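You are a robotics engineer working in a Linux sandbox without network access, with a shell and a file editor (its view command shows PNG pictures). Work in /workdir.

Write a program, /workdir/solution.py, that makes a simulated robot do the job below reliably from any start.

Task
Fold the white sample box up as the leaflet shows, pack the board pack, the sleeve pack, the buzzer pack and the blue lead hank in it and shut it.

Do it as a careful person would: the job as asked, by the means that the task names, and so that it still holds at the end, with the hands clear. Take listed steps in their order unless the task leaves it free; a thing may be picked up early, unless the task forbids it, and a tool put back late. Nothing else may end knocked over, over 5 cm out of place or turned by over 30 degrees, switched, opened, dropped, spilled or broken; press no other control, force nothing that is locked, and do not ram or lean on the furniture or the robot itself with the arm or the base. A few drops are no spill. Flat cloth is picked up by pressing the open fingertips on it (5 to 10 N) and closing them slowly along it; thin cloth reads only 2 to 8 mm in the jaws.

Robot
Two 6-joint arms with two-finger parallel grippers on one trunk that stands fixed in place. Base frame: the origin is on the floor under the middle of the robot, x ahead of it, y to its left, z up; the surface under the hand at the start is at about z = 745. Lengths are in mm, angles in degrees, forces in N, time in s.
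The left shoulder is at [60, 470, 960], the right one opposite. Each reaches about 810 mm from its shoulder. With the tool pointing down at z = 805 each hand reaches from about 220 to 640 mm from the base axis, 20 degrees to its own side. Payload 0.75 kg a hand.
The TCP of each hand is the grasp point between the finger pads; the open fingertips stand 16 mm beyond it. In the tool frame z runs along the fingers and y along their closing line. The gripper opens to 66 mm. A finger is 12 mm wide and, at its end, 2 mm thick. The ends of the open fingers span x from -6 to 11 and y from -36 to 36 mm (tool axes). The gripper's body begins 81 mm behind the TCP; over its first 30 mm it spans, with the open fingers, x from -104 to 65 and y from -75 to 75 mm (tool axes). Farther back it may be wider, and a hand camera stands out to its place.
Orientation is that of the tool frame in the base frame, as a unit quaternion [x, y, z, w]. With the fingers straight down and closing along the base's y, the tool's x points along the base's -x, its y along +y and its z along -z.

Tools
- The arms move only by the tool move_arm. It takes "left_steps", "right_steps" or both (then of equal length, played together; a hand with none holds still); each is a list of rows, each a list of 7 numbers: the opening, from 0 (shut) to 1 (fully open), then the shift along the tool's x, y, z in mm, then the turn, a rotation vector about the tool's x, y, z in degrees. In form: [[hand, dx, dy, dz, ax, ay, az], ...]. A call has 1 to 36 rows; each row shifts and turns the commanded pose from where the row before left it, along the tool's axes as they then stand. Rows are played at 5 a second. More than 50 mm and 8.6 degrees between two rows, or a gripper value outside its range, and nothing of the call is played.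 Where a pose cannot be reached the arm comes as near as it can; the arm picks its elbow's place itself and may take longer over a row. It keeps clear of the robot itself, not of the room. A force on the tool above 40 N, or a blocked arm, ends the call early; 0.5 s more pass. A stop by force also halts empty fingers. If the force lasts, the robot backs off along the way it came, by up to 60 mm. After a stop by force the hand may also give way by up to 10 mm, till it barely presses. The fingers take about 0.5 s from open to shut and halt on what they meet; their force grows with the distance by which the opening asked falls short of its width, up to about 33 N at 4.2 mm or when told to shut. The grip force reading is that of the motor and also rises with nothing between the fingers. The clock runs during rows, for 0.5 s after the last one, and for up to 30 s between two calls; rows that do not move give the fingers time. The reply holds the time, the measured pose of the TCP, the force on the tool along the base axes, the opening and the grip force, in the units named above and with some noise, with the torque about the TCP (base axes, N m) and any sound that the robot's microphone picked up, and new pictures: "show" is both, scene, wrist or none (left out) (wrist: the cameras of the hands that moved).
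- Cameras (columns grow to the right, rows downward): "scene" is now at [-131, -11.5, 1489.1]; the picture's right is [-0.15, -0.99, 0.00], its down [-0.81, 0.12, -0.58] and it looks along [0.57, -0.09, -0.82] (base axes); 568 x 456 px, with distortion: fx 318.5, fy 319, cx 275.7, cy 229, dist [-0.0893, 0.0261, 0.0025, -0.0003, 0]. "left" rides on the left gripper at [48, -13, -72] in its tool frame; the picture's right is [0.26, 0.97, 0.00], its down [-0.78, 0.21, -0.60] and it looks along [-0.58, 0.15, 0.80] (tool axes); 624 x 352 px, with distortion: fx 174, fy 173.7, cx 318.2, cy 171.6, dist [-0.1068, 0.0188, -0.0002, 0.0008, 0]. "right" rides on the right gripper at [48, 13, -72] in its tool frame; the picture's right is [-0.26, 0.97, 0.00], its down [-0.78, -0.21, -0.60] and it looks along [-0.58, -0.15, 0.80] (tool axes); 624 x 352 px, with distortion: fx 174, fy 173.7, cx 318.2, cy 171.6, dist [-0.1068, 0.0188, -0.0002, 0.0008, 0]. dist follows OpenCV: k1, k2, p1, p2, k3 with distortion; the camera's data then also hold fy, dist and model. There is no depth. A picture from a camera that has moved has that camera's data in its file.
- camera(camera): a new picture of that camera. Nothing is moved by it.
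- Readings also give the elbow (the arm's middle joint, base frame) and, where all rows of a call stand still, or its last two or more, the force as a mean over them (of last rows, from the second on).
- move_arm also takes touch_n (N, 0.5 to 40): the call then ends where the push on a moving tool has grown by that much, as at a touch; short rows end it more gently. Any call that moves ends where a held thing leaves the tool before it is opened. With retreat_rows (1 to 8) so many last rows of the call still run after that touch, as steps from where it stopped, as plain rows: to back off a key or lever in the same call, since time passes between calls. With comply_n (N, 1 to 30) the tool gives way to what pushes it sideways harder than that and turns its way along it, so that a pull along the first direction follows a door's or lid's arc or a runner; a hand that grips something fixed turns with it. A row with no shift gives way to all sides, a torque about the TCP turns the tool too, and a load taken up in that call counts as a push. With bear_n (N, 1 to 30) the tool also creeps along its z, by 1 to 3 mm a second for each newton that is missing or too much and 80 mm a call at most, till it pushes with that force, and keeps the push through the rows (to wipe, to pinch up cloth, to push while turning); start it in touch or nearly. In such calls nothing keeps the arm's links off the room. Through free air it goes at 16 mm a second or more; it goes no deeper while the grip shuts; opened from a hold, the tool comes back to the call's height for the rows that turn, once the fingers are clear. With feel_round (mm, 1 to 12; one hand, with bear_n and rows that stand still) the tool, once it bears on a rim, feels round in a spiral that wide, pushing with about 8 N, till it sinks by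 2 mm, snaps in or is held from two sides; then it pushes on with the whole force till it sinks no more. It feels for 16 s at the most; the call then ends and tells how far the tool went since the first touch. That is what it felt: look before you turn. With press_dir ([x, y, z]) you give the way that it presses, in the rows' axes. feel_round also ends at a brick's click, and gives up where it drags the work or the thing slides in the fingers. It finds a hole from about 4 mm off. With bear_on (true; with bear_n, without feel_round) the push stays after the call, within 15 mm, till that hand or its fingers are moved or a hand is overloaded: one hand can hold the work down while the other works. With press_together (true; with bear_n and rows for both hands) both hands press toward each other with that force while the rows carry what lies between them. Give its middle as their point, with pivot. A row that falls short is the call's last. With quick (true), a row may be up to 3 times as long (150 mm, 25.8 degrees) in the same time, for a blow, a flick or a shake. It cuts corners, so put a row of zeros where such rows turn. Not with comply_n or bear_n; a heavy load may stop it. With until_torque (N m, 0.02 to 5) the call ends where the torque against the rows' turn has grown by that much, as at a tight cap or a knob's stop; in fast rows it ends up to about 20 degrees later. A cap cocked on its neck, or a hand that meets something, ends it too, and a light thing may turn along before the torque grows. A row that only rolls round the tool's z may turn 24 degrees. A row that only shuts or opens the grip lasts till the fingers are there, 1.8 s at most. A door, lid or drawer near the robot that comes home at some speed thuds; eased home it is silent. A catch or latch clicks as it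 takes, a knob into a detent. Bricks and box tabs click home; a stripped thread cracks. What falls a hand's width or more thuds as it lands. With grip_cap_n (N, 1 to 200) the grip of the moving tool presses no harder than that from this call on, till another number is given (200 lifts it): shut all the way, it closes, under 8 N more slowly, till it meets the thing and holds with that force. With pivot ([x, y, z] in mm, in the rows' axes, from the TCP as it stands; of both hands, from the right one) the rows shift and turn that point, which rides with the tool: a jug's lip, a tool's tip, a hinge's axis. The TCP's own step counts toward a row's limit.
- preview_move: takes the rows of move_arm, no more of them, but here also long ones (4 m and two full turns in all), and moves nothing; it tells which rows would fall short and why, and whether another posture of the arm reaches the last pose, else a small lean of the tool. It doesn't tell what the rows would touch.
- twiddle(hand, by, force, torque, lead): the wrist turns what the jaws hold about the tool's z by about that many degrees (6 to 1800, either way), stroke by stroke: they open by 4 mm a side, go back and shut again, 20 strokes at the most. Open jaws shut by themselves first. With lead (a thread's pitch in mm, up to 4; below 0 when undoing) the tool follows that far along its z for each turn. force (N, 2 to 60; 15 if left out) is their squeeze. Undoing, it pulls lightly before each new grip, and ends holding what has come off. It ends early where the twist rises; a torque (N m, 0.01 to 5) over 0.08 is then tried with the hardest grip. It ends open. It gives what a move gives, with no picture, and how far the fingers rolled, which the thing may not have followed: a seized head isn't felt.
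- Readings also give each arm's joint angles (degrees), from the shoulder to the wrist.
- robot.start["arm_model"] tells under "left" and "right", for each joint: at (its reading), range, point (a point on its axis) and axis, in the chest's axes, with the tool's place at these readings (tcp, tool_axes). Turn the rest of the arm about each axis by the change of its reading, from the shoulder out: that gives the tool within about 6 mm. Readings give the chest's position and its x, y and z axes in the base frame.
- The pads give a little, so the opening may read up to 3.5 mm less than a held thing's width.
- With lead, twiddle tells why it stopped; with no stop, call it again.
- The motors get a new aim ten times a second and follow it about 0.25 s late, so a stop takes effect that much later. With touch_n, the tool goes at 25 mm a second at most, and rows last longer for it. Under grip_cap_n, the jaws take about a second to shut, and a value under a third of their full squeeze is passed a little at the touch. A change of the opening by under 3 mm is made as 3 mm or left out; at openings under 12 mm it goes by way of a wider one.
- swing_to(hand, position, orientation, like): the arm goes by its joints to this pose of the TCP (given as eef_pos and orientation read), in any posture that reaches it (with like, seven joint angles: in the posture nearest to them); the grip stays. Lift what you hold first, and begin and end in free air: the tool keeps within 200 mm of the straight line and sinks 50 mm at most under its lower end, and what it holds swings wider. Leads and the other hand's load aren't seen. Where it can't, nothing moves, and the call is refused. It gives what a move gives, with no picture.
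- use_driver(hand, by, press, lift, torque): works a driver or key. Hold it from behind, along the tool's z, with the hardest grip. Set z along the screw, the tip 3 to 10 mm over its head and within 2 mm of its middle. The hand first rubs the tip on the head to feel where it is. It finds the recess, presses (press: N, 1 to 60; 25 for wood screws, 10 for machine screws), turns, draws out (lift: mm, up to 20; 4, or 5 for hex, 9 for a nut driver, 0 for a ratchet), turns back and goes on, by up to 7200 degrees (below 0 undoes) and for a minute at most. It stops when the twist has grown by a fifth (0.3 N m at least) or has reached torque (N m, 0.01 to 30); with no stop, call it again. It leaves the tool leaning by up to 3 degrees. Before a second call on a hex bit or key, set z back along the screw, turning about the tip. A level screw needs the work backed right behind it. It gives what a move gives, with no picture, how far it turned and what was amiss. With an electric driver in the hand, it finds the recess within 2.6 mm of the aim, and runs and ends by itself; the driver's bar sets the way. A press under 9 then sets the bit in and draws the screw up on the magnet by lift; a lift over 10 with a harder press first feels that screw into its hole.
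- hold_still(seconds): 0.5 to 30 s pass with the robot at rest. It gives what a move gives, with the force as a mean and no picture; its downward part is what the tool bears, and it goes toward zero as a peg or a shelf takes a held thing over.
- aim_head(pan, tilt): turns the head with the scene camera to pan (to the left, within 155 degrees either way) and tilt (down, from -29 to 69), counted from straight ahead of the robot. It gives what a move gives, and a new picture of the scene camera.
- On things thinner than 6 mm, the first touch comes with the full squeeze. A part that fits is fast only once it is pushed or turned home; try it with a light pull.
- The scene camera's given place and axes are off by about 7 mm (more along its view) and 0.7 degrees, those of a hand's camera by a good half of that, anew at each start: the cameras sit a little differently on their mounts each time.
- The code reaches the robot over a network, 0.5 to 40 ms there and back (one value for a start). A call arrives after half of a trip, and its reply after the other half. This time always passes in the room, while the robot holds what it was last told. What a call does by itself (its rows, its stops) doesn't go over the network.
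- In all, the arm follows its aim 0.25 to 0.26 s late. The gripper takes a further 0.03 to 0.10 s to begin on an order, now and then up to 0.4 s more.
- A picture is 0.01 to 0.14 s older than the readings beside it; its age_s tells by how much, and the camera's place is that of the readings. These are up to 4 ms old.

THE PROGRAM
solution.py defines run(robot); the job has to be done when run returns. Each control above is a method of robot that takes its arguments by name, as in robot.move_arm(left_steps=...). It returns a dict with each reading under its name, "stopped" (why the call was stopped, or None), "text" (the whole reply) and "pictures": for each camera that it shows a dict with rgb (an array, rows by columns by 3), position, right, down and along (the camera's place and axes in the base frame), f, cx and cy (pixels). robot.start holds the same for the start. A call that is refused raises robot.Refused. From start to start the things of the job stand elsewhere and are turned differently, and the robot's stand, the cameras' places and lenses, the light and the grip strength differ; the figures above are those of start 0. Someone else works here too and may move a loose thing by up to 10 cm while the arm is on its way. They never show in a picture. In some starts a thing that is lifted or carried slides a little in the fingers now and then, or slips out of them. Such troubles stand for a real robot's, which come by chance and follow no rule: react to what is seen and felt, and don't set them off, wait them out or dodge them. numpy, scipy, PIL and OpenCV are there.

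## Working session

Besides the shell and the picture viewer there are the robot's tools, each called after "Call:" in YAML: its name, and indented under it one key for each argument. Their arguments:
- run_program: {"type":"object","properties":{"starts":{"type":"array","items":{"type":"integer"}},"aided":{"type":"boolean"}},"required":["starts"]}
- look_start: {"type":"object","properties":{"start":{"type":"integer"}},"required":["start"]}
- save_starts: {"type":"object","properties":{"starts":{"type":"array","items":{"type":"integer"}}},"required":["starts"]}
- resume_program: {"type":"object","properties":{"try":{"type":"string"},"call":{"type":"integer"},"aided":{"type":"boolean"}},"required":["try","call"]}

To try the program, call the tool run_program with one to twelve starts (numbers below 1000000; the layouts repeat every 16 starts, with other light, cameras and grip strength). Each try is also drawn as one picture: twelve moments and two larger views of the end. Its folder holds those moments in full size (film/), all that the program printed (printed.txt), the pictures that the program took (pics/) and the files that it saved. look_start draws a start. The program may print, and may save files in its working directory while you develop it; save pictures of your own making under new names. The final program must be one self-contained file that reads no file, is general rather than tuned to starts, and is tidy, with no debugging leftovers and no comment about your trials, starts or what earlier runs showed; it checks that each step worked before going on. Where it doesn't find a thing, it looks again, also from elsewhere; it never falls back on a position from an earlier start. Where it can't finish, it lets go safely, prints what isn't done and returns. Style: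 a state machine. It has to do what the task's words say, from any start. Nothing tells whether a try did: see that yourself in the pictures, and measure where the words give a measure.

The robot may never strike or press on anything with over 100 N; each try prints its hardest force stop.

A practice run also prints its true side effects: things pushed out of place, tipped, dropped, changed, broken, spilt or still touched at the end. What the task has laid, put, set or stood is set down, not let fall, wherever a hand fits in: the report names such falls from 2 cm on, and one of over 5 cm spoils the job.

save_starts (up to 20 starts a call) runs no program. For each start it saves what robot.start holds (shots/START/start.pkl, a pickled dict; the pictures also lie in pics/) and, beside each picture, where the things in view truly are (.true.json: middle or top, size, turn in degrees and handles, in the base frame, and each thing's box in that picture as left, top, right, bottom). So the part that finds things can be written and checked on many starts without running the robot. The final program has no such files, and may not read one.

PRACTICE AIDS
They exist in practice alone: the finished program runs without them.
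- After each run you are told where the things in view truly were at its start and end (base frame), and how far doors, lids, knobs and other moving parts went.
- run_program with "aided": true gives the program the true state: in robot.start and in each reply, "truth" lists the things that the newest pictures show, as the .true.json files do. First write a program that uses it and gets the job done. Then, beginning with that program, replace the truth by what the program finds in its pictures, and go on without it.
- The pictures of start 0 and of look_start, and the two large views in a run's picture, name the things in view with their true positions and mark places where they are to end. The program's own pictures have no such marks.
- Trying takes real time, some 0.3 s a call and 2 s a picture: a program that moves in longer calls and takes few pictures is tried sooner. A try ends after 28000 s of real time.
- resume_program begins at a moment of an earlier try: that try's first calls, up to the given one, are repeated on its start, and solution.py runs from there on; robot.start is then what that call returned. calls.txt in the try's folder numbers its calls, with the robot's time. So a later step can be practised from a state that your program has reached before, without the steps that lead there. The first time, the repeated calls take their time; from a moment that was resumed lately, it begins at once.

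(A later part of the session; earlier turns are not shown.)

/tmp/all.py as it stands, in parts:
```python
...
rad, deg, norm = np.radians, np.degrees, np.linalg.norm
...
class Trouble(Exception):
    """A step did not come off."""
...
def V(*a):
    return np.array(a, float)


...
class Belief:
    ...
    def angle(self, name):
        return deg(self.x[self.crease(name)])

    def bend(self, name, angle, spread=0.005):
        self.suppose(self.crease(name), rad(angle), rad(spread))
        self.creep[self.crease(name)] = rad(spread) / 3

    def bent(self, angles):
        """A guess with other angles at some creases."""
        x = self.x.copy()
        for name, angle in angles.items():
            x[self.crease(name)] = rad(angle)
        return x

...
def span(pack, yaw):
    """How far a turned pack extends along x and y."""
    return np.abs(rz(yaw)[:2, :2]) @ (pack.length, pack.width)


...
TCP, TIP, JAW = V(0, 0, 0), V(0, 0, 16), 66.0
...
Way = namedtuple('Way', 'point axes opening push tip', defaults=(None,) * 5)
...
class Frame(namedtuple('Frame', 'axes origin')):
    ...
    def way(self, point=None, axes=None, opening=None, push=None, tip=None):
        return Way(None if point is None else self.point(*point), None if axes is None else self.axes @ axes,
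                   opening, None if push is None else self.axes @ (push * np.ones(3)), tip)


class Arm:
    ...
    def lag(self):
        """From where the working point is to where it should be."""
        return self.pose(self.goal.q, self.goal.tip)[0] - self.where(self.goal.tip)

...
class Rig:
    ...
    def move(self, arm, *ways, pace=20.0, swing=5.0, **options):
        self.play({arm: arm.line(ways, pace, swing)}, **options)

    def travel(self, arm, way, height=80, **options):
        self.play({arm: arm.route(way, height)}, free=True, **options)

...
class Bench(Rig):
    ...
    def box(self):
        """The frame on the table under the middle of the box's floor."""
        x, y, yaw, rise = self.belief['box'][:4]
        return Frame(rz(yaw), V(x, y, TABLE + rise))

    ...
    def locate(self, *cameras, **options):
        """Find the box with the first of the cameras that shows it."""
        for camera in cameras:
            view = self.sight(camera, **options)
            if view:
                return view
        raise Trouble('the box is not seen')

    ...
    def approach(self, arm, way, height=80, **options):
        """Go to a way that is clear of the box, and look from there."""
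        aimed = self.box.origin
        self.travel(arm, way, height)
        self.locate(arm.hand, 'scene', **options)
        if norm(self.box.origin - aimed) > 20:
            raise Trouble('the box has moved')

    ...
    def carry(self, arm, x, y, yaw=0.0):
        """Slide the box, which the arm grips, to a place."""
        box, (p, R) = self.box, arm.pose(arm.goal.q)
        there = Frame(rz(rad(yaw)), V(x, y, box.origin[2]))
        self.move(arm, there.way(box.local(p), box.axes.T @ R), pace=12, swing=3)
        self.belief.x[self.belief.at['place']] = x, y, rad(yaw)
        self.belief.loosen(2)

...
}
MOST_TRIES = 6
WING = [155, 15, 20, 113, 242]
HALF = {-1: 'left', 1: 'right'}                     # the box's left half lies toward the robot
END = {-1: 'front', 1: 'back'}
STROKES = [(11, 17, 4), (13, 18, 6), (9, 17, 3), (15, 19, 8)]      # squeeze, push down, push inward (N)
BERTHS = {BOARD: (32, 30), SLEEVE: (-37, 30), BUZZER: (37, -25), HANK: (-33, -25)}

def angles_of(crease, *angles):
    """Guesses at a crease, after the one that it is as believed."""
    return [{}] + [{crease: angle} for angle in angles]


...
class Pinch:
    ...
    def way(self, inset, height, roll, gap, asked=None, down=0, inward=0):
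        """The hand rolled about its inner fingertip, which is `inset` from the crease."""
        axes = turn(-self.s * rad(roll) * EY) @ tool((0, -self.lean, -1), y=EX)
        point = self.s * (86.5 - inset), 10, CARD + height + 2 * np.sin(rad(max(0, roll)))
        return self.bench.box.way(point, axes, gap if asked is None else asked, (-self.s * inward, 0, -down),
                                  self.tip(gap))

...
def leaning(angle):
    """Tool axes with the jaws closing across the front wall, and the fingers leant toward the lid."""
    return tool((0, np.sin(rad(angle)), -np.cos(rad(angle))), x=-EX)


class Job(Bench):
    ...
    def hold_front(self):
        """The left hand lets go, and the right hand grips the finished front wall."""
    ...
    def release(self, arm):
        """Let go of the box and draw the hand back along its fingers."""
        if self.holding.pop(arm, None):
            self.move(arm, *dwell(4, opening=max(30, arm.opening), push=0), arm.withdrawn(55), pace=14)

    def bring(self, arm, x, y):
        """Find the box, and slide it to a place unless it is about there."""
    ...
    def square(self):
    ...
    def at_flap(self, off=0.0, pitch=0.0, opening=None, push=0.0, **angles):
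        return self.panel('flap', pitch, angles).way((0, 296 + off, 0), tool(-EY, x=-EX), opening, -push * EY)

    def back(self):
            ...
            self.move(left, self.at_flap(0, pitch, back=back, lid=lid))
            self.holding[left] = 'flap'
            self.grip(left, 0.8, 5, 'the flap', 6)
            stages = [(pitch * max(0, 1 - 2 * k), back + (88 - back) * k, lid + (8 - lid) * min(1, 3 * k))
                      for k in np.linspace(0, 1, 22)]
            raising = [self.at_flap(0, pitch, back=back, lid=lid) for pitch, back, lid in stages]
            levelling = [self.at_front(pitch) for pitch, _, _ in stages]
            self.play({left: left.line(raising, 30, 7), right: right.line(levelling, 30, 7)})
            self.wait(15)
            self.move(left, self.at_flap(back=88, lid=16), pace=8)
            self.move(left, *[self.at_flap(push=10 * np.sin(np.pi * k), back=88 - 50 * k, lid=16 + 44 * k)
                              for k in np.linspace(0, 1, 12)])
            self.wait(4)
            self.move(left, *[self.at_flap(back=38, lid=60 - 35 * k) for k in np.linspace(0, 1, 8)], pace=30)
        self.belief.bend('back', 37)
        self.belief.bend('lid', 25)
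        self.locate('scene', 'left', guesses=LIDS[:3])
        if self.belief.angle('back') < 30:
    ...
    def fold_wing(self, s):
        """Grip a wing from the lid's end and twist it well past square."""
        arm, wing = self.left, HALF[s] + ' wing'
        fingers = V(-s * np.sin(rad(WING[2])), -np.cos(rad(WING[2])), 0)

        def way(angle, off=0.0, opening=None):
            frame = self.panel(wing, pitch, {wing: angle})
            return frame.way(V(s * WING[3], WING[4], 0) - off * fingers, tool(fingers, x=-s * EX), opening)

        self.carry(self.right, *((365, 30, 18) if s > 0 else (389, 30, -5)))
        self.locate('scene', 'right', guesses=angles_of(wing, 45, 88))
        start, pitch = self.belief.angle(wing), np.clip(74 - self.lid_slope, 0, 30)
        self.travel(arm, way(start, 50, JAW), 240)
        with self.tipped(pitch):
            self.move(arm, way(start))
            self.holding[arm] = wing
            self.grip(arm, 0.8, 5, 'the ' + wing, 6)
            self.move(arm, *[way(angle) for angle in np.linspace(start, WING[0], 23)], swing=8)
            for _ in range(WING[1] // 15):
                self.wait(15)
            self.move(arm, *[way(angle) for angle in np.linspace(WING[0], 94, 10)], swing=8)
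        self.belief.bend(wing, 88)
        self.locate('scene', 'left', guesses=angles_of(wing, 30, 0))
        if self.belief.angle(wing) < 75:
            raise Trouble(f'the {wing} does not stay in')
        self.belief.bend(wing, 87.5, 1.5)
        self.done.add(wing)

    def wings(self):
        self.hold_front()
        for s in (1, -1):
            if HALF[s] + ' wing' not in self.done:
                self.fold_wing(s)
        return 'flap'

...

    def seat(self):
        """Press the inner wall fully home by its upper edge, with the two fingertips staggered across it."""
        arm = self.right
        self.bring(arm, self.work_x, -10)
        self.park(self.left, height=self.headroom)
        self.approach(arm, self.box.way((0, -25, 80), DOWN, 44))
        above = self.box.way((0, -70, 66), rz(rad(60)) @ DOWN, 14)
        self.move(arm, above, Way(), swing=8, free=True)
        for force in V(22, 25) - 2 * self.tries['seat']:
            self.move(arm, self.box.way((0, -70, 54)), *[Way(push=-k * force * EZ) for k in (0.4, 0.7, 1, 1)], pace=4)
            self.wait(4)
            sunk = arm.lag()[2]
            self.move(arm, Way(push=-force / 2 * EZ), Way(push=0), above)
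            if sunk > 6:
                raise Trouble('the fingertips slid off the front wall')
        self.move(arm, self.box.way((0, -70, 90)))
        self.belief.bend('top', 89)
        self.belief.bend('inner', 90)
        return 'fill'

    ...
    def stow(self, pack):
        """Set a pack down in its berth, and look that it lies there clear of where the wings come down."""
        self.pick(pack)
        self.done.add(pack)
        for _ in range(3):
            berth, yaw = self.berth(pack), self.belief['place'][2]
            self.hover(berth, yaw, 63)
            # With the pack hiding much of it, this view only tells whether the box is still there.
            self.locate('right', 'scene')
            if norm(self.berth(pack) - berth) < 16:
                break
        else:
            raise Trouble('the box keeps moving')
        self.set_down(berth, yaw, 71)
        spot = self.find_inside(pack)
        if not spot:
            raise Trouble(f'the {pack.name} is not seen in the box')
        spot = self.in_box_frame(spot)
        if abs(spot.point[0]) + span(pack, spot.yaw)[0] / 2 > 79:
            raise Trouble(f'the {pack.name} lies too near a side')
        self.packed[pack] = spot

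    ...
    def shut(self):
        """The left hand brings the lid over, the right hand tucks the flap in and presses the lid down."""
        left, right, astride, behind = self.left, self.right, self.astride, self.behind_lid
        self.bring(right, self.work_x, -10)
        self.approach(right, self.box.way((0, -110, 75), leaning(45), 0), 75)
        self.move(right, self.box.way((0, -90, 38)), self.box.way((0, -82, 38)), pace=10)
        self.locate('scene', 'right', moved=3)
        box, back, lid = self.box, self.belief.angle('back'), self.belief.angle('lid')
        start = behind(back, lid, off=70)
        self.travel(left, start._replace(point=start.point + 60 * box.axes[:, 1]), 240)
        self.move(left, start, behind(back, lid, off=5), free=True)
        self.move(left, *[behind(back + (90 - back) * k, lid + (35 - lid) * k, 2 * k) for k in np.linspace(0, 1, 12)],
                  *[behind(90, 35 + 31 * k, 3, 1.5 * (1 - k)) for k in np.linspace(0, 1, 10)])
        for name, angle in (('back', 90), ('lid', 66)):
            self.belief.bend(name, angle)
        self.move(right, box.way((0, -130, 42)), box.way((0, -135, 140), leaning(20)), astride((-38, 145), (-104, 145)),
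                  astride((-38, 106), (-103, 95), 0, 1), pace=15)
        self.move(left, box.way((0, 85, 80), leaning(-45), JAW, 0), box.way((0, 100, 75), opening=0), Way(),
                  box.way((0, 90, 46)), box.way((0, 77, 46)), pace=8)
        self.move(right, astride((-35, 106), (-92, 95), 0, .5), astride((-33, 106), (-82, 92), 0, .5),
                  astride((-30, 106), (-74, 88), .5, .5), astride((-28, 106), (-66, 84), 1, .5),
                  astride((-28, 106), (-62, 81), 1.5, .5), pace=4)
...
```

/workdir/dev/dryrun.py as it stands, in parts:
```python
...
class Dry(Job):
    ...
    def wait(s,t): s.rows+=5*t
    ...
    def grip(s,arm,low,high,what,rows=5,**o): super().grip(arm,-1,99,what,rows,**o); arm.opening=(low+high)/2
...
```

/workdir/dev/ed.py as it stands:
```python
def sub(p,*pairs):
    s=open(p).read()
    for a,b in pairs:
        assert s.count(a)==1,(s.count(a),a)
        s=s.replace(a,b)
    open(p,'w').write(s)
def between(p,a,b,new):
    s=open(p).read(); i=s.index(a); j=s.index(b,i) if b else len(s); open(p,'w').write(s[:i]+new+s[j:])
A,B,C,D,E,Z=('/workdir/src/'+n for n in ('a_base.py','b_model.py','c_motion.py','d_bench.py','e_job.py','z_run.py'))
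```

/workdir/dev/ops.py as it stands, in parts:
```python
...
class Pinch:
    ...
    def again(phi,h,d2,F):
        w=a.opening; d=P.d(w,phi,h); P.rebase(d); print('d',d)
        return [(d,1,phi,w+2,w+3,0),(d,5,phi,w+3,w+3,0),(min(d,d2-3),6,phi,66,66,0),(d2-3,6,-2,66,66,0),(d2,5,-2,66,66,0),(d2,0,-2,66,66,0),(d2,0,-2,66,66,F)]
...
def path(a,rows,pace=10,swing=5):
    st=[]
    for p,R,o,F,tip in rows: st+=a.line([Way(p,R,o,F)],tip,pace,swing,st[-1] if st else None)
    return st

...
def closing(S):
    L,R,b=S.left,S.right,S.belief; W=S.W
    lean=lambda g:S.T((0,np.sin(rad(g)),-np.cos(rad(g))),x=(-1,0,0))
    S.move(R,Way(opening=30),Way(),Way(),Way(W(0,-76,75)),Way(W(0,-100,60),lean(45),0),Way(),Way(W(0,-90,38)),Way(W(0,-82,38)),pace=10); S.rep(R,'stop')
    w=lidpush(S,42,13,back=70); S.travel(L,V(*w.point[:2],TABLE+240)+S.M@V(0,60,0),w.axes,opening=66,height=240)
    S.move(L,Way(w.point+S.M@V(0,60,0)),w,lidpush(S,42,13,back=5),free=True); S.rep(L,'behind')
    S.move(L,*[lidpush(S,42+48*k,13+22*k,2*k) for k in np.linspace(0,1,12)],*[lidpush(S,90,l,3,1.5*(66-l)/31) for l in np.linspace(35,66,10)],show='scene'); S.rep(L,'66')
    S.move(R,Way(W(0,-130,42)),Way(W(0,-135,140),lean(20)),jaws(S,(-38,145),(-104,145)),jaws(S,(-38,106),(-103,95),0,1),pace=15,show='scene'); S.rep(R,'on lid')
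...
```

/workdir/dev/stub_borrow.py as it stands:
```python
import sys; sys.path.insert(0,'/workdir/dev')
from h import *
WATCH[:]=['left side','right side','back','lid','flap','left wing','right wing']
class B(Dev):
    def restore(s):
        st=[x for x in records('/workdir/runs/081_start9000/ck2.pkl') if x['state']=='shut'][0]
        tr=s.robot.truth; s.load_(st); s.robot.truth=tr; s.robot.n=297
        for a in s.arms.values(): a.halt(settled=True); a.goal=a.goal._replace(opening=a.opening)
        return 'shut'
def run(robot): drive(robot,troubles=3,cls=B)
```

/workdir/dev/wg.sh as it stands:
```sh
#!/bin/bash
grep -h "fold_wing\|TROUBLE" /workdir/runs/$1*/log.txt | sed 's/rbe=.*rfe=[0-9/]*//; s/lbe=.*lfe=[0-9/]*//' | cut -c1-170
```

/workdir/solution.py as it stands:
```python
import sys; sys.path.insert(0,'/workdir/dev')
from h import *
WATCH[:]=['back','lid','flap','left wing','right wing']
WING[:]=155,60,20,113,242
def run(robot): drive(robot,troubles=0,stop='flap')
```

Call:
resume_program:
  try: "081_start9000"
  call: 230
  aided: true

```text
start 9000: the program ran to its end; ended at 654 s after 25 calls; force stops 0; side effects: kit box front is still touched; kit box inner is still touched; picture: runs/086_start9000/film.png
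truly, at the start (base frame, mm): white sample box middle [457.0, 167.0, 746.0], turned -14.0 degrees; board pack middle [540.0, -96.0, 755.0], turned 174.0 degrees; white sample box inside top [458.0, 168.0, 748.0], turned -14.0 degrees; sleeve pack middle [389.0, -183.0, 754.0], turned -146.0 degrees; buzzer pack middle [385.0, -70.0, 754.0], turned 26.0 degrees; blue lead hank middle [543.0, -192.0, 755.0], turned 62.0 degrees; white sample box left front ear middle [323.0, 93.0, 746.0], turned to -0.0 degrees (shut 90.0, open 0.0); white sample box left side middle [348.0, 194.0, 746.0], turned to 0.0 degrees (shut 90.0, open 0.0); white sample box front wall middle [431.0, 65.0, 746.0], turned to -0.0 degrees (shut 90.0, open 0.0); white sample box wall top middle [424.0, 37.0, 746.0], turned to -0.0 degrees (shut 90.0, open 0.0); white sample box inner wall middle [417.0, 10.0, 746.0], turned to -0.0 degrees (shut 90.0, open 0.0); white sample box left back ear middle [375.0, 295.0, 746.0], turned to 0.0 degrees (shut 90.0, open 0.0); white sample box back wall middle [483.0, 268.0, 746.0], turned to -0.0 degrees (shut 90.0, open 0.0); white sample box right front ear middle [540.0, 37.0, 746.0], turned to -0.0 degrees (shut 90.0, open 0.0); white sample box right side middle [566.0, 139.0, 746.0], turned to 0.0 degrees (shut 90.0, open 0.0); white sample box left lid wing middle [410.0, 393.0, 746.0], turned to 0.0 degrees (shut 90.0, open 0.0)
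truly, at the end (base frame, mm): white sample box middle [391.0, 34.0, 748.0], turned -5.0 degrees; board pack middle [448.0, -299.0, 755.0], turned 179.0 degrees; white sample box inside top [392.0, 36.0, 749.0], turned -5.0 degrees; sleeve pack middle [389.0, -183.0, 754.0], turned -146.0 degrees; buzzer pack middle [352.0, -298.0, 754.0], turned -1.0 degrees; blue lead hank middle [543.0, -192.0, 755.0], turned 62.0 degrees; white sample box inner wall middle [386.0, -38.0, 775.0], turned to 103.1 degrees (shut 90.0, open 0.0); white sample box front wall middle [385.0, -45.0, 773.0], turned to 90.0 degrees (shut 90.0, open 0.0); white sample box wall top middle [386.0, -41.0, 799.0], turned to 77.3 degrees (shut 90.0, open 0.0); white sample box left front ear middle [328.0, -36.0, 774.0], turned to 89.6 degrees (shut 90.0, open 0.0); white sample box left side middle [305.0, 42.0, 774.0], turned to 89.6 degrees (shut 90.0, open 0.0); white sample box right side middle [478.0, 27.0, 772.0], turned to 89.8 degrees (shut 90.0, open 0.0); white sample box left lid wing middle [324.0, 177.0, 856.0], turned to 92.1 degrees (shut 90.0, open 0.0); white sample box lid flap middle [410.0, 227.0, 929.0], turned to 1.2 degrees (shut 90.0, open 0.0); white sample box left back ear middle [340.0, 117.0, 774.0], turned to 85.9 degrees (shut 90.0, open 0.0); white sample box right back ear middle [456.0, 106.0, 772.0], turned to 87.9 degrees (shut 90.0, open 0.0)
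truly, parts that move: white sample box left front ear turns from 90 (shut) to 0 (open) degrees: -0 at the start, -0 to 89.6 on the way, 89.6 at the end; white sample box left side turns from 90 (shut) to 0 (open) degrees: 0 at the start, 0 to 89.7 on the way, 89.6 at the end; white sample box front wall turns from 90 (shut) to 0 (open) degrees: -0 at the start, -0 to 90 on the way, 90 at the end; white sample box wall top turns from 90 (shut) to 0 (open) degrees: -0 at the start, -0 to 78.7 on the way, 77.3 at the end; white sample box inner wall turns from 90 (shut) to 0 (open) degrees: -0 at the start, -0 to 103.1 on the way, 103.1 at the end; white sample box left back ear turns from 90 (shut) to 0 (open) degrees: 0 at the start, 0 to 86 on the way, 85.9 at the end; white sample box back wall turns from 90 (shut) to 0 (open) degrees: -0 at the start, -0 to -0 on the way, -0 at the end; white sample box right front ear turns from 90 (shut) to 0 (open) degrees: -0 at the start, -0 to -0 on the way, -0 at the end
ended at flap t 654 calls 255 real 61
```

```bash
cd /workdir && dev/wg.sh 086; sed -i 's/^WING.*/WING[:]=155,60,20,113,242/' solution.py
```

```text
[232] fold_wing:1580 SEE scene (224, 2) [365.7  29.7  17.2] err [-1.  -0.9  0. ] bw=37/35 lid=26/29  rw=1/0 
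[233] fold_wing:1582 l [142.9 155.9 219.7] lag [ 0.1 -2.3  0.4] o 65.7 F 8 bw?=35 lid?=29 flap=-1
[235] fold_wing:1584 l [118.5 143.4 178.6] lag [-0.5 -1.5 -0.2] o 65.7 F 22 bw?=35 lid=29 flap=-1
[236] fold_wing:1586 l [117.4 142.7 179.2] lag [ 0.6 -0.9 -0.8] o 1.9 F 13 bw?=35 lid=28 flap=-1
[237] fold_wing:1587 l [ 50.1 134.2 180.8] lag [-2.3 -2.5  0.5] o 2.7 F 15 bw?=35 lid=26 flap=-25 rw=156
[239] fold_wing:1590 l [ 79.5 106.5 187.6] lag [0.  1.3 0.6] o 1.9 F 20 bw?=35 lid=34 flap=-1 rw=92
[242] fold_wing:1592 SEE scene (203, 2) [366.4  28.7  16.6] err [-1.7 -3.   0.1] bw=36/35 lid=28/31  rw=97/92 
[244] fold_wing:1580 SEE scene (162, 2) [389.2  31.6  -4.2] err [-0.8 -2.1  0.1] bw=37/35 lid=28/30  rw=88/92  lw=0/0
[245] fold_wing:1582 l [-143.4  155.3  218.7] lag [ 0.4 -0.3 -1. ] o 66.1 F 6 bw?=35 lid?=30 flap=-1 rw?=92
[247] fold_wing:1584 l [-118.6  143.3  176.2] lag [ 0.6 -0.2 -0.1] o 66.1 F 7 bw?=35 lid=30 flap=-1 rw?=92
[248] fold_wing:1586 l [-117.4  144.   175. ] lag [-0.6 -0.8  1. ] o 1.9 F 6 bw?=35 lid=30 flap=-1 rw?=92
[249] fold_wing:1587 l [-49.2 132.4 177.8] lag [1.5 0.3 1.2] o 2.3 F 19 bw?=35 lid=26 flap=-34 lw=157 rw=92
[251] fold_wing:1590 l [-80.4 106.7 185.3] lag [0.9 2.2 0.5] o 1.9 F 21 bw?=35 lid=35 flap=1 lw=92 rw?=92
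[254] fold_wing:1592 SEE scene (160, 1) [392.8  33.7  -4.4] err [ 1.8 -0.2  0.2] bw=37/35 lid=28/31  rw=88/92  lw=92/92
```

Call:
resume_program:
  try: "081_start9000"
  call: 230
  aided: true

```text
start 9000: the program ran to its end; ended at 748 s after 31 calls; force stops 0; side effects: kit box front is still touched; kit box inner is still touched; picture: runs/087_start9000/film.png
truly, at the start (base frame, mm): white sample box middle [457.0, 167.0, 746.0], turned -14.0 degrees; board pack middle [540.0, -96.0, 755.0], turned 174.0 degrees; white sample box inside top [458.0, 168.0, 748.0], turned -14.0 degrees; sleeve pack middle [389.0, -183.0, 754.0], turned -146.0 degrees; buzzer pack middle [385.0, -70.0, 754.0], turned 26.0 degrees; blue lead hank middle [543.0, -192.0, 755.0], turned 62.0 degrees; white sample box left front ear middle [323.0, 93.0, 746.0], turned to -0.0 degrees (shut 90.0, open 0.0); white sample box left side middle [348.0, 194.0, 746.0], turned to 0.0 degrees (shut 90.0, open 0.0); white sample box front wall middle [431.0, 65.0, 746.0], turned to -0.0 degrees (shut 90.0, open 0.0); white sample box wall top middle [424.0, 37.0, 746.0], turned to -0.0 degrees (shut 90.0, open 0.0); white sample box inner wall middle [417.0, 10.0, 746.0], turned to -0.0 degrees (shut 90.0, open 0.0); white sample box left back ear middle [375.0, 295.0, 746.0], turned to 0.0 degrees (shut 90.0, open 0.0); white sample box back wall middle [483.0, 268.0, 746.0], turned to -0.0 degrees (shut 90.0, open 0.0); white sample box right front ear middle [540.0, 37.0, 746.0], turned to -0.0 degrees (shut 90.0, open 0.0); white sample box right side middle [566.0, 139.0, 746.0], turned to 0.0 degrees (shut 90.0, open 0.0); white sample box left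 lid wing middle [410.0, 393.0, 746.0], turned to 0.0 degrees (shut 90.0, open 0.0)
truly, at the end (base frame, mm): white sample box middle [391.0, 33.0, 747.0], turned -5.0 degrees; board pack middle [448.0, -299.0, 755.0], turned 179.0 degrees; white sample box inside top [391.0, 35.0, 748.0], turned -5.0 degrees; sleeve pack middle [389.0, -183.0, 754.0], turned -146.0 degrees; buzzer pack middle [352.0, -298.0, 754.0], turned -1.0 degrees; blue lead hank middle [543.0, -192.0, 755.0], turned 62.0 degrees; white sample box inner wall middle [385.0, -39.0, 774.0], turned to 103.3 degrees (shut 90.0, open 0.0); white sample box front wall middle [385.0, -46.0, 773.0], turned to 90.0 degrees (shut 90.0, open 0.0); white sample box wall top middle [385.0, -42.0, 799.0], turned to 77.1 degrees (shut 90.0, open 0.0); white sample box left front ear middle [328.0, -38.0, 773.0], turned to 89.6 degrees (shut 90.0, open 0.0); white sample box left side middle [305.0, 40.0, 773.0], turned to 89.6 degrees (shut 90.0, open 0.0); white sample box right side middle [478.0, 26.0, 772.0], turned to 89.7 degrees (shut 90.0, open 0.0); white sample box lid flap middle [407.0, 215.0, 935.0], turned to -4.1 degrees (shut 90.0, open 0.0); white sample box left lid wing middle [320.0, 169.0, 858.0], turned to 89.4 degrees (shut 90.0, open 0.0); white sample box left back ear middle [340.0, 115.0, 773.0], turned to 85.8 degrees (shut 90.0, open 0.0); white sample box right back ear middle [455.0, 105.0, 772.0], turned to 87.8 degrees (shut 90.0, open 0.0)
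truly, parts that move: white sample box left front ear turns from 90 (shut) to 0 (open) degrees: -0 at the start, -0 to 89.6 on the way, 89.6 at the end; white sample box left side turns from 90 (shut) to 0 (open) degrees: 0 at the start, 0 to 89.7 on the way, 89.6 at the end; white sample box front wall turns from 90 (shut) to 0 (open) degrees: -0 at the start, -0 to 90 on the way, 90 at the end; white sample box wall top turns from 90 (shut) to 0 (open) degrees: -0 at the start, -0 to 78.7 on the way, 77.1 at the end; white sample box inner wall turns from 90 (shut) to 0 (open) degrees: -0 at the start, -0 to 103.3 on the way, 103.3 at the end; white sample box left back ear turns from 90 (shut) to 0 (open) degrees: 0 at the start, 0 to 86 on the way, 85.8 at the end; white sample box back wall turns from 90 (shut) to 0 (open) degrees: -0 at the start, -0 to -0 on the way, -0 at the end; white sample box right front ear turns from 90 (shut) to 0 (open) degrees: -0 at the start, -0 to -0 on the way, -0 at the end
ended at flap t 748 calls 261 real 126
```

```bash
cd /workdir && dev/wg.sh 087
```

```text
[232] fold_wing:1580 SEE scene (222, 2) [365.8  29.8  17.4] err [-0.6 -0.6  0.2] bw=37/35 lid=26/29  rw=0/0 
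[233] fold_wing:1582 l [129.3 156.1 219.4] lag [ 0.8 -2.1  1.3] o 65.7 F 7 bw?=35 lid?=29 flap=-1
[235] fold_wing:1584 l [113.3 142.6 174.7] lag [-0.3 -1.5  0.9] o 65.7 F 7 bw?=35 lid=29 flap=-1
[236] fold_wing:1586 l [112.1 142.5 172.4] lag [ 0.9 -1.4  3.1] o 1.9 F 5 bw?=35 lid=29 flap=-1
[237] fold_wing:1587 l [ 58.4 132.7 179.1] lag [-4.5 -3.9 -0.1] o 3.0 F 17 bw?=35 lid=21 flap=-14 rw=146
[242] fold_wing:1590 l [ 81.1 111.6 184.2] lag [-1.2  0.1 -0.2] o 1.9 F 18 bw?=35 lid=29 flap=-1 rw=93
[245] fold_wing:1592 SEE scene (203, 3) [366.4  30.2  16.8] err [-2.2 -1.7  0.1] bw=39/35 lid=27/30  rw=89/88 
[247] fold_wing:1580 SEE scene (163, 3) [388.9  31.   -3.9] err [-1.2 -1.9 -0. ] bw=39/35 lid=27/29  rw=87/88  lw=0/0
[248] fold_wing:1582 l [-130.5  156.8  215.7] lag [ 0.4 -1.  -1.6] o 66.1 F 7 bw?=35 lid?=29 flap=-1 rw?=88
[250] fold_wing:1584 l [-113.4  144.1  169.4] lag [ 0.4 -1.2 -0.5] o 66.1 F 7 bw?=35 lid=29 flap=-1 rw?=88
[251] fold_wing:1586 l [-112.7  144.   168.3] lag [-0.3 -1.2  0.6] o 1.9 F 3 bw?=35 lid=29 flap=-1 rw?=88
[252] fold_wing:1587 l [-55.5 130.3 171.8] lag [1.6 0.  0.7] o 2.3 F 11 bw?=35 lid=26 flap=-15 lw=148 rw=88
[257] fold_wing:1590 l [-79.2 114.  177.7] lag [-0.7 -0.8 -0.3] o 1.9 F 18 bw?=35 lid=30 flap=-4 lw=93 rw?=88
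[260] fold_wing:1592 SEE scene (173, 0) [391.1  31.4  -4.4] err [ 0.  -1.5  0.1] bw=41/35 lid=26/29 flap=0/-4  rw=87/88  lw=90/89
```

```bash
cd /workdir && python3 - <<'E'
import sys; sys.path.insert(0,'dev')
from ed import *
sub(E,("MOST_TRIES = 6\nWING = [155, 15, 20, 113, 242]\n","MOST_TRIES = 6\n"),
("END = {-1: 'front', 1: 'back'}\n","END = {-1: 'front', 1: 'back'}\nWINGS = {'left wing', 'right wing'}\n"),
("fingers = V(-s * np.sin(rad(WING[2])), -np.cos(rad(WING[2])), 0)","fingers = V(-s * np.sin(rad(30)), -np.cos(rad(30)), 0)"),
("V(s * WING[3], WING[4], 0)","V(s * 118, 245, 0)"),
("np.linspace(start, WING[0], 23)","np.linspace(start, 164, 23)"),
("            for _ in range(WING[1] // 15):\n                self.wait(15)\n","            self.wait(15)\n"),
("np.linspace(WING[0], 94, 10)","np.linspace(164, 94, 10)"),
('''"""Grip a wing from the lid's end and twist it well past square."""''','''"""Grip a wing from the lid's end and twist it so far that it rests a little past square."""'''),
("""        self.belief.bend(wing, 88)
        self.locate('scene', 'left', guesses=angles_of(wing, 30, 0))
        if self.belief.angle(wing) < 75:""","""        self.belief.bend(wing, 92)
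        self.locate('scene', 'left', guesses=angles_of(wing, 30, 0))
        if self.belief.angle(wing) < 84:"""),
("self.belief.bend(wing, 87.5, 1.5)","self.belief.bend(wing, 92, 1.5)"),
("span(pack, spot.yaw)[0] / 2 > 79","span(pack, spot.yaw)[0] / 2 > 77"))
between(E,"    def wings(self):","    def seat(self):",'''    def bend_flap(self, far, rest, lowered):
        """Bend the flap so far that it springs back to `rest`, while the back wall is lowered by an angle."""
        arm, back, start = self.left, self.belief.angle('back'), self.belief.angle('flap')
        self.travel(arm, self.at_flap(52, opening=JAW), 250)
        self.move(arm, self.at_flap(2))
        self.holding[arm] = 'flap'
        self.grip(arm, 0.8, 5, 'the flap', 6)
        for relaxed, stages in ((start, np.linspace(0, 1, 16)), (rest + 2, np.linspace(1, 0, 9))):
            self.move(arm, *[self.at_flap(2, back=back - lowered * k, flap=relaxed + (far - relaxed) * k)
                             for k in stages], swing=8)
        self.release(arm)
        self.belief.bend('flap', rest)
        self.locate('scene', 'left', guesses=angles_of('flap', start))
        if abs(self.belief.angle('flap') - rest) > 18:
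            raise Trouble('the flap does not stay where it was bent')

    def see_flap(self):
        """Take the box to where the left hand reaches the flap, and tell how far that is bent."""
        self.hold_front()
        self.carry(self.right, 389, 30, -5)
        self.locate('scene', 'right', guesses=angles_of('flap', 0, 25, 53, 72))
        return self.belief.angle('flap')

    def wings(self):
        """Fold the wings in. A flap that is in already would be in the fingers' way, and is bent out again."""
        if self.tries['flap'] and self.see_flap() > 20:
            self.bend_flap(-50, 0, 0)
        self.hold_front()
        for s in (1, -1):
            if HALF[s] + ' wing' not in self.done:
                self.fold_wing(s)
        return 'flap'

    def flap(self):
        if self.see_flap() < 40:
            self.bend_flap(110, 53, self.belief.angle('back') - 16)
        return 'seat'

''')
sub(E,("""        self.bring(right, self.work_x, -10)
        self.approach(right, self.box.way((0, -110, 75), leaning(45), 0), 75)
""","""        if WINGS - self.done:
            return 'wings'
        self.bring(right, self.work_x, -10)
        self.approach(right, self.box.way((0, -110, 75), leaning(45), 0), 75)
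"""),
("""        self.move(left, *[behind(back + (90 - back) * k, lid + (35 - lid) * k, 2 * k) for k in np.linspace(0, 1, 12)],
                  *[behind(90, 35 + 31 * k, 3, 1.5 * (1 - k)) for k in np.linspace(0, 1, 10)])
""","""        closing = [behind(back + (90 - back) * k, lid + (35 - lid) * k, 2 * k) for k in np.linspace(0, 1, 12)]
        closing += [behind(90, 35 + 31 * k, 3, 1.5 * (1 - k)) for k in np.linspace(0, 1, 10)]
        self.move(left, *closing[:-3], Way())
        if left.lag()[2] < -4:
            self.done -= WINGS
            raise Trouble('a wing has caught on a side')
        self.move(left, *closing[-3:])
"""))
E
grep -h "shut:17[0-9][0-9] l" runs/0{58,66,67,78}*/log.txt | awk '{print}' | grep "lid=[67][0-9]" | grep "o 6[56]" | sed 's/.*lag/lag/' | cut -c1-40 | sort -k4 | tr '\n' ';' | cut -c1-2500; cat dev/dryrun.py | head -40
```

```text
lag [ 2.  -1.   6.1] o 65.8 F 13 ls?=90 ;lag [ 1.  -1.2  4.2] o 65.8 F 18 fw=90 t;lag [ 2.  -1.5  5.6] o 65.9 F 14 fw=90 t;lag [-0.5 -1.2  3.7] o 65.9 F 17 fw=90 t;lag [ 1.8 -0.4  4.3] o 66.0 F 15 ls?=90 ;lag [ 1.8 -0.6  3.7] o 65.8 F 16 fw=90 t;lag [ 2.3 -0.6  4.7] o 66.0 F 12 fw=90 t;lag [ 1.6 -0.8  4. ] o 65.9 F 15 fw=90 t;lag [ 1.7 -0.9  4.5] o 66.0 F 15 fw=90 t;lag [ 1.3 -1.   4.2] o 65.9 F 15 fw=90 t;lag [ 0.9 -1.1  4.2] o 66.0 F 13 ls?=90 ;lag [ 2.3 -1.3  4.9] o 66.0 F 14 ls?=90 ;lag [ 1.1 -1.3  5.1] o 66.0 F 14 fw=90 t;lag [ 0.7 -1.4  4.8] o 65.9 F 16 ls?=89 ;lag [ 1.4 -1.4  5.7] o 65.9 F 13 ls?=89 ;lag [ 1.8 -1.6  4.5] o 65.8 F 16 ls?=90 ;lag [ 0.5 -1.8  5.1] o 65.8 F 17 ls?=90 ;lag [ 2.6 -2.1  3.5] o 65.9 F 14 fw=90 t;lag [ 0.2 -2.2  4.4] o 65.8 F 17 fw=90 t;lag [0.1 0.2 3.3] o 65.9 F 13 fw=90 top=;
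# dry runs with a perfect world: python3 dev/dryrun.py LAYOUTS [stop]
import os; os.environ['OMP_NUM_THREADS']='1'
import h
from h import *
from scipy.spatial import cKDTree
def _box(x,y,z,d=9):
    g=[np.linspace(a,b,max(2,int((b-a)/d)+1)) for a,b in (x,y,z)]; P=np.stack(np.meshgrid(*g,indexing='ij'),-1)
    m=np.ones(P.shape[:3],bool); m[1:-1,1:-1,1:-1]=False; return P[m]
import functools
@functools.lru_cache(None)
def hand_points(hand,opening):
    o=opening/2; F=[]
    for z in np.arange(16,-82,-6.):
        k=min(1,(16-z)/66); x0,x1=-6-42*k,6+(8 if z<-35 else 0); t=2+24*k
        for s in (1,-1): F+=[(x,s*(o+y),z) for x in np.linspace(x0,x1,5) for y in (0,t)]
    cy=-13*SIDE[hand]
    return dict(finger=np.array(F),rail=_box((-35,15),(-78,78),(-107,-81)),cam=_box((38,65),(cy-14,cy+14),(-96,-70)),mount=_box((-104,-35),(-25,25),(-135,-81)),body=_box((-35,15),(-25,25),(-215,-107)))
@functools.lru_cache(None)
def panel_grid(k):
    o=PANELS[k][3]; g=np.stack(np.meshgrid(np.arange(o[:,0].min(),o[:,0].max(),6),np.arange(o[:,1].min(),o[:,1].max(),6)),-1).reshape(-1,2)
    g=np.r_[g[[cv2.pointPolygonTest(o.astype('f4'),tuple(p),False)>=0 for p in g.tolist()]],RIM[RIM_PANEL==list(PANELS).index(k)][:,:2]]
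    return np.c_[g,0*g[:,0]]
def clearances(rig,plans):
    n=max(map(len,plans.values())); CP={k:panel_grid(k)@R.T+t for k,R,t in zip(PANELS,*rig.belief.frames())}
    for p,sp in rig.spots.items(): CP[p.name[:6]]=_box((-p.length/2,p.length/2),(-p.width/2,p.width/2),(0,p.height))@rz(sp.yaw).T+sp.point
    names=np.concatenate([[k]*len(p) for k,p in CP.items()]); T=cKDTree(np.vstack(list(CP.values()))); worst={}
    def note(k,d): worst[k]=min(worst.get(k,1e9),d)
    for i in sorted(set(range(0,n,3))|{n-1}):
        cl={}
        for h,a in rig.arms.items():
            st=plans[a][((i+1)*len(plans[a])-1)//n] if a in plans else a.goal; p,R=a.pose(st.q,TCP)
            cl[h]={k:P@R.T+p for k,P in hand_points(h,round(st.opening)).items()}
            _,_,O,_=chain(h,st.q); fore=O[3]+np.linspace(0,1,12)[:,None]*(O[2]-O[3]); cl[h]['fore']=np.vstack([fore+30*d for d in np.r_[np.eye(3),-np.eye(3)]])
            if a in plans:
                m=np.minimum(st.q-LOW,HIGH-st.q); note(f'{h[0]} q{m.argmin()} limit',deg(m.min())*8); note(f'{h[0]} elbow',(deg(st.q[2])-12)*1.5); note(f'{h[0]} wrist sing',abs(deg(st.q[4]))*2)
                for k,P in cl[h].items():
                    if k!='finger':
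                        d,j=T.query(P,distance_upper_bound=30)
                        if d.min()<30: note(f'{h[0]} {k}-{names[j[d.argmin()]]}',d.min())
                        note(f'{h[0]} {k}-table',P[:,2].min()-TABLE)
```

```bash
cd /workdir && cp dev/stub_borrow.py solution.py && timeout 500 python3 dev/dryrun.py 0,8 2>&1 | grep -i "wing\|flap\|shut\|error\|Trace" | cut -c1-200 | head -40
```

```text
   bend_flap:1605 {'l mount-right wing': 7}
   bend_flap:1605 {'l mount-right wing': 7}
   shut:1741 {'l rail-flap': 2, 'l cam-lid': 2, 'l rail-lid': 2, 'l mount-lid': 1, 'l body-lid': 1, 'l mount-right wing': 3}
   shut:1745 {'l rail-lid': 2, 'l mount-lid': 1, 'l body-flap': 1, 'l mount-right wing': 3}
   bend_flap:1605 {'l mount-right wing': 7}
   bend_flap:1605 {'l mount-right wing': 7}
   shut:1741 {'l rail-flap': 2, 'l cam-lid': 2, 'l rail-lid': 2, 'l mount-lid': 1, 'l body-lid': 1, 'l mount-right wing': 3}
   shut:1745 {'l rail-lid': 2, 'l mount-lid': 1, 'l body-flap': 1, 'l mount-right wing': 3}
```

Call:
resume_program:
  try: "080_start9000"
  call: 297
  aided: true

```text
start 9000: the program ran to its end; ended at 989 s after 108 calls; force stops 0; side effects: none; picture: runs/088_start9000/film.png
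truly, at the start (base frame, mm): white sample box middle [457.0, 167.0, 746.0], turned -14.0 degrees; board pack middle [540.0, -96.0, 755.0], turned 174.0 degrees; white sample box inside top [458.0, 168.0, 748.0], turned -14.0 degrees; sleeve pack middle [389.0, -183.0, 754.0], turned -146.0 degrees; buzzer pack middle [385.0, -70.0, 754.0], turned 26.0 degrees; blue lead hank middle [543.0, -192.0, 755.0], turned 62.0 degrees; white sample box left front ear middle [323.0, 93.0, 746.0], turned to -0.0 degrees (shut 90.0, open 0.0); white sample box left side middle [348.0, 194.0, 746.0], turned to 0.0 degrees (shut 90.0, open 0.0); white sample box front wall middle [431.0, 65.0, 746.0], turned to -0.0 degrees (shut 90.0, open 0.0); white sample box wall top middle [424.0, 37.0, 746.0], turned to -0.0 degrees (shut 90.0, open 0.0); white sample box inner wall middle [417.0, 10.0, 746.0], turned to -0.0 degrees (shut 90.0, open 0.0); white sample box left back ear middle [375.0, 295.0, 746.0], turned to 0.0 degrees (shut 90.0, open 0.0); white sample box back wall middle [483.0, 268.0, 746.0], turned to -0.0 degrees (shut 90.0, open 0.0); white sample box right front ear middle [540.0, 37.0, 746.0], turned to -0.0 degrees (shut 90.0, open 0.0); white sample box right side middle [566.0, 139.0, 746.0], turned to 0.0 degrees (shut 90.0, open 0.0); white sample box left lid wing middle [410.0, 393.0, 746.0], turned to 0.0 degrees (shut 90.0, open 0.0)
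truly, at the end (base frame, mm): white sample box inside top [379.0, -14.0, 748.0], turned -1.0 degrees; white sample box wall top middle [377.0, -92.0, 798.0], turned to 90.0 degrees (shut 90.0, open 0.0); white sample box front wall middle [377.0, -95.0, 772.0], turned to 89.4 degrees (shut 90.0, open 0.0); white sample box inner wall middle [377.0, -88.0, 772.0], turned to 89.2 degrees (shut 90.0, open 0.0); white sample box lid flap middle [377.0, -84.0, 774.0], turned to 86.3 degrees (shut 90.0, open 0.0); white sample box left back ear middle [323.0, 61.0, 772.0], turned to 89.4 degrees (shut 90.0, open 0.0); white sample box back wall middle [381.0, 64.0, 772.0], turned to 87.6 degrees (shut 90.0, open 0.0)
truly, parts that move: white sample box left front ear turns from 90 (shut) to 0 (open) degrees: -0 at the start, -0 to 89.6 on the way, 89.6 at the end; white sample box left side turns from 90 (shut) to 0 (open) degrees: 0 at the start, 0 to 89.5 on the way, 89.4 at the end; white sample box front wall turns from 90 (shut) to 0 (open) degrees: -0 at the start, -0 to 90.5 on the way, 89.4 at the end; white sample box wall top turns from 90 (shut) to 0 (open) degrees: -0 at the start, -0 to 91.2 on the way, 90 at the end; white sample box inner wall turns from 90 (shut) to 0 (open) degrees: -0 at the start, -0 to 90.9 on the way, 89.2 at the end; white sample box left back ear turns from 90 (shut) to 0 (open) degrees: 0 at the start, 0 to 93.4 on the way, 89.4 at the end; white sample box back wall turns from 90 (shut) to 0 (open) degrees: -0 at the start, -0 to 90.7 on the way, 87.6 at the end; white sample box right front ear turns from 90 (shut) to 0 (open) degrees: -0 at the start, -0 to -0 on the way, -0 at the end
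TROUBLE in shut call 305: a wing has caught on a side [1744]
ended at finished t 990 calls 405 real 207
```

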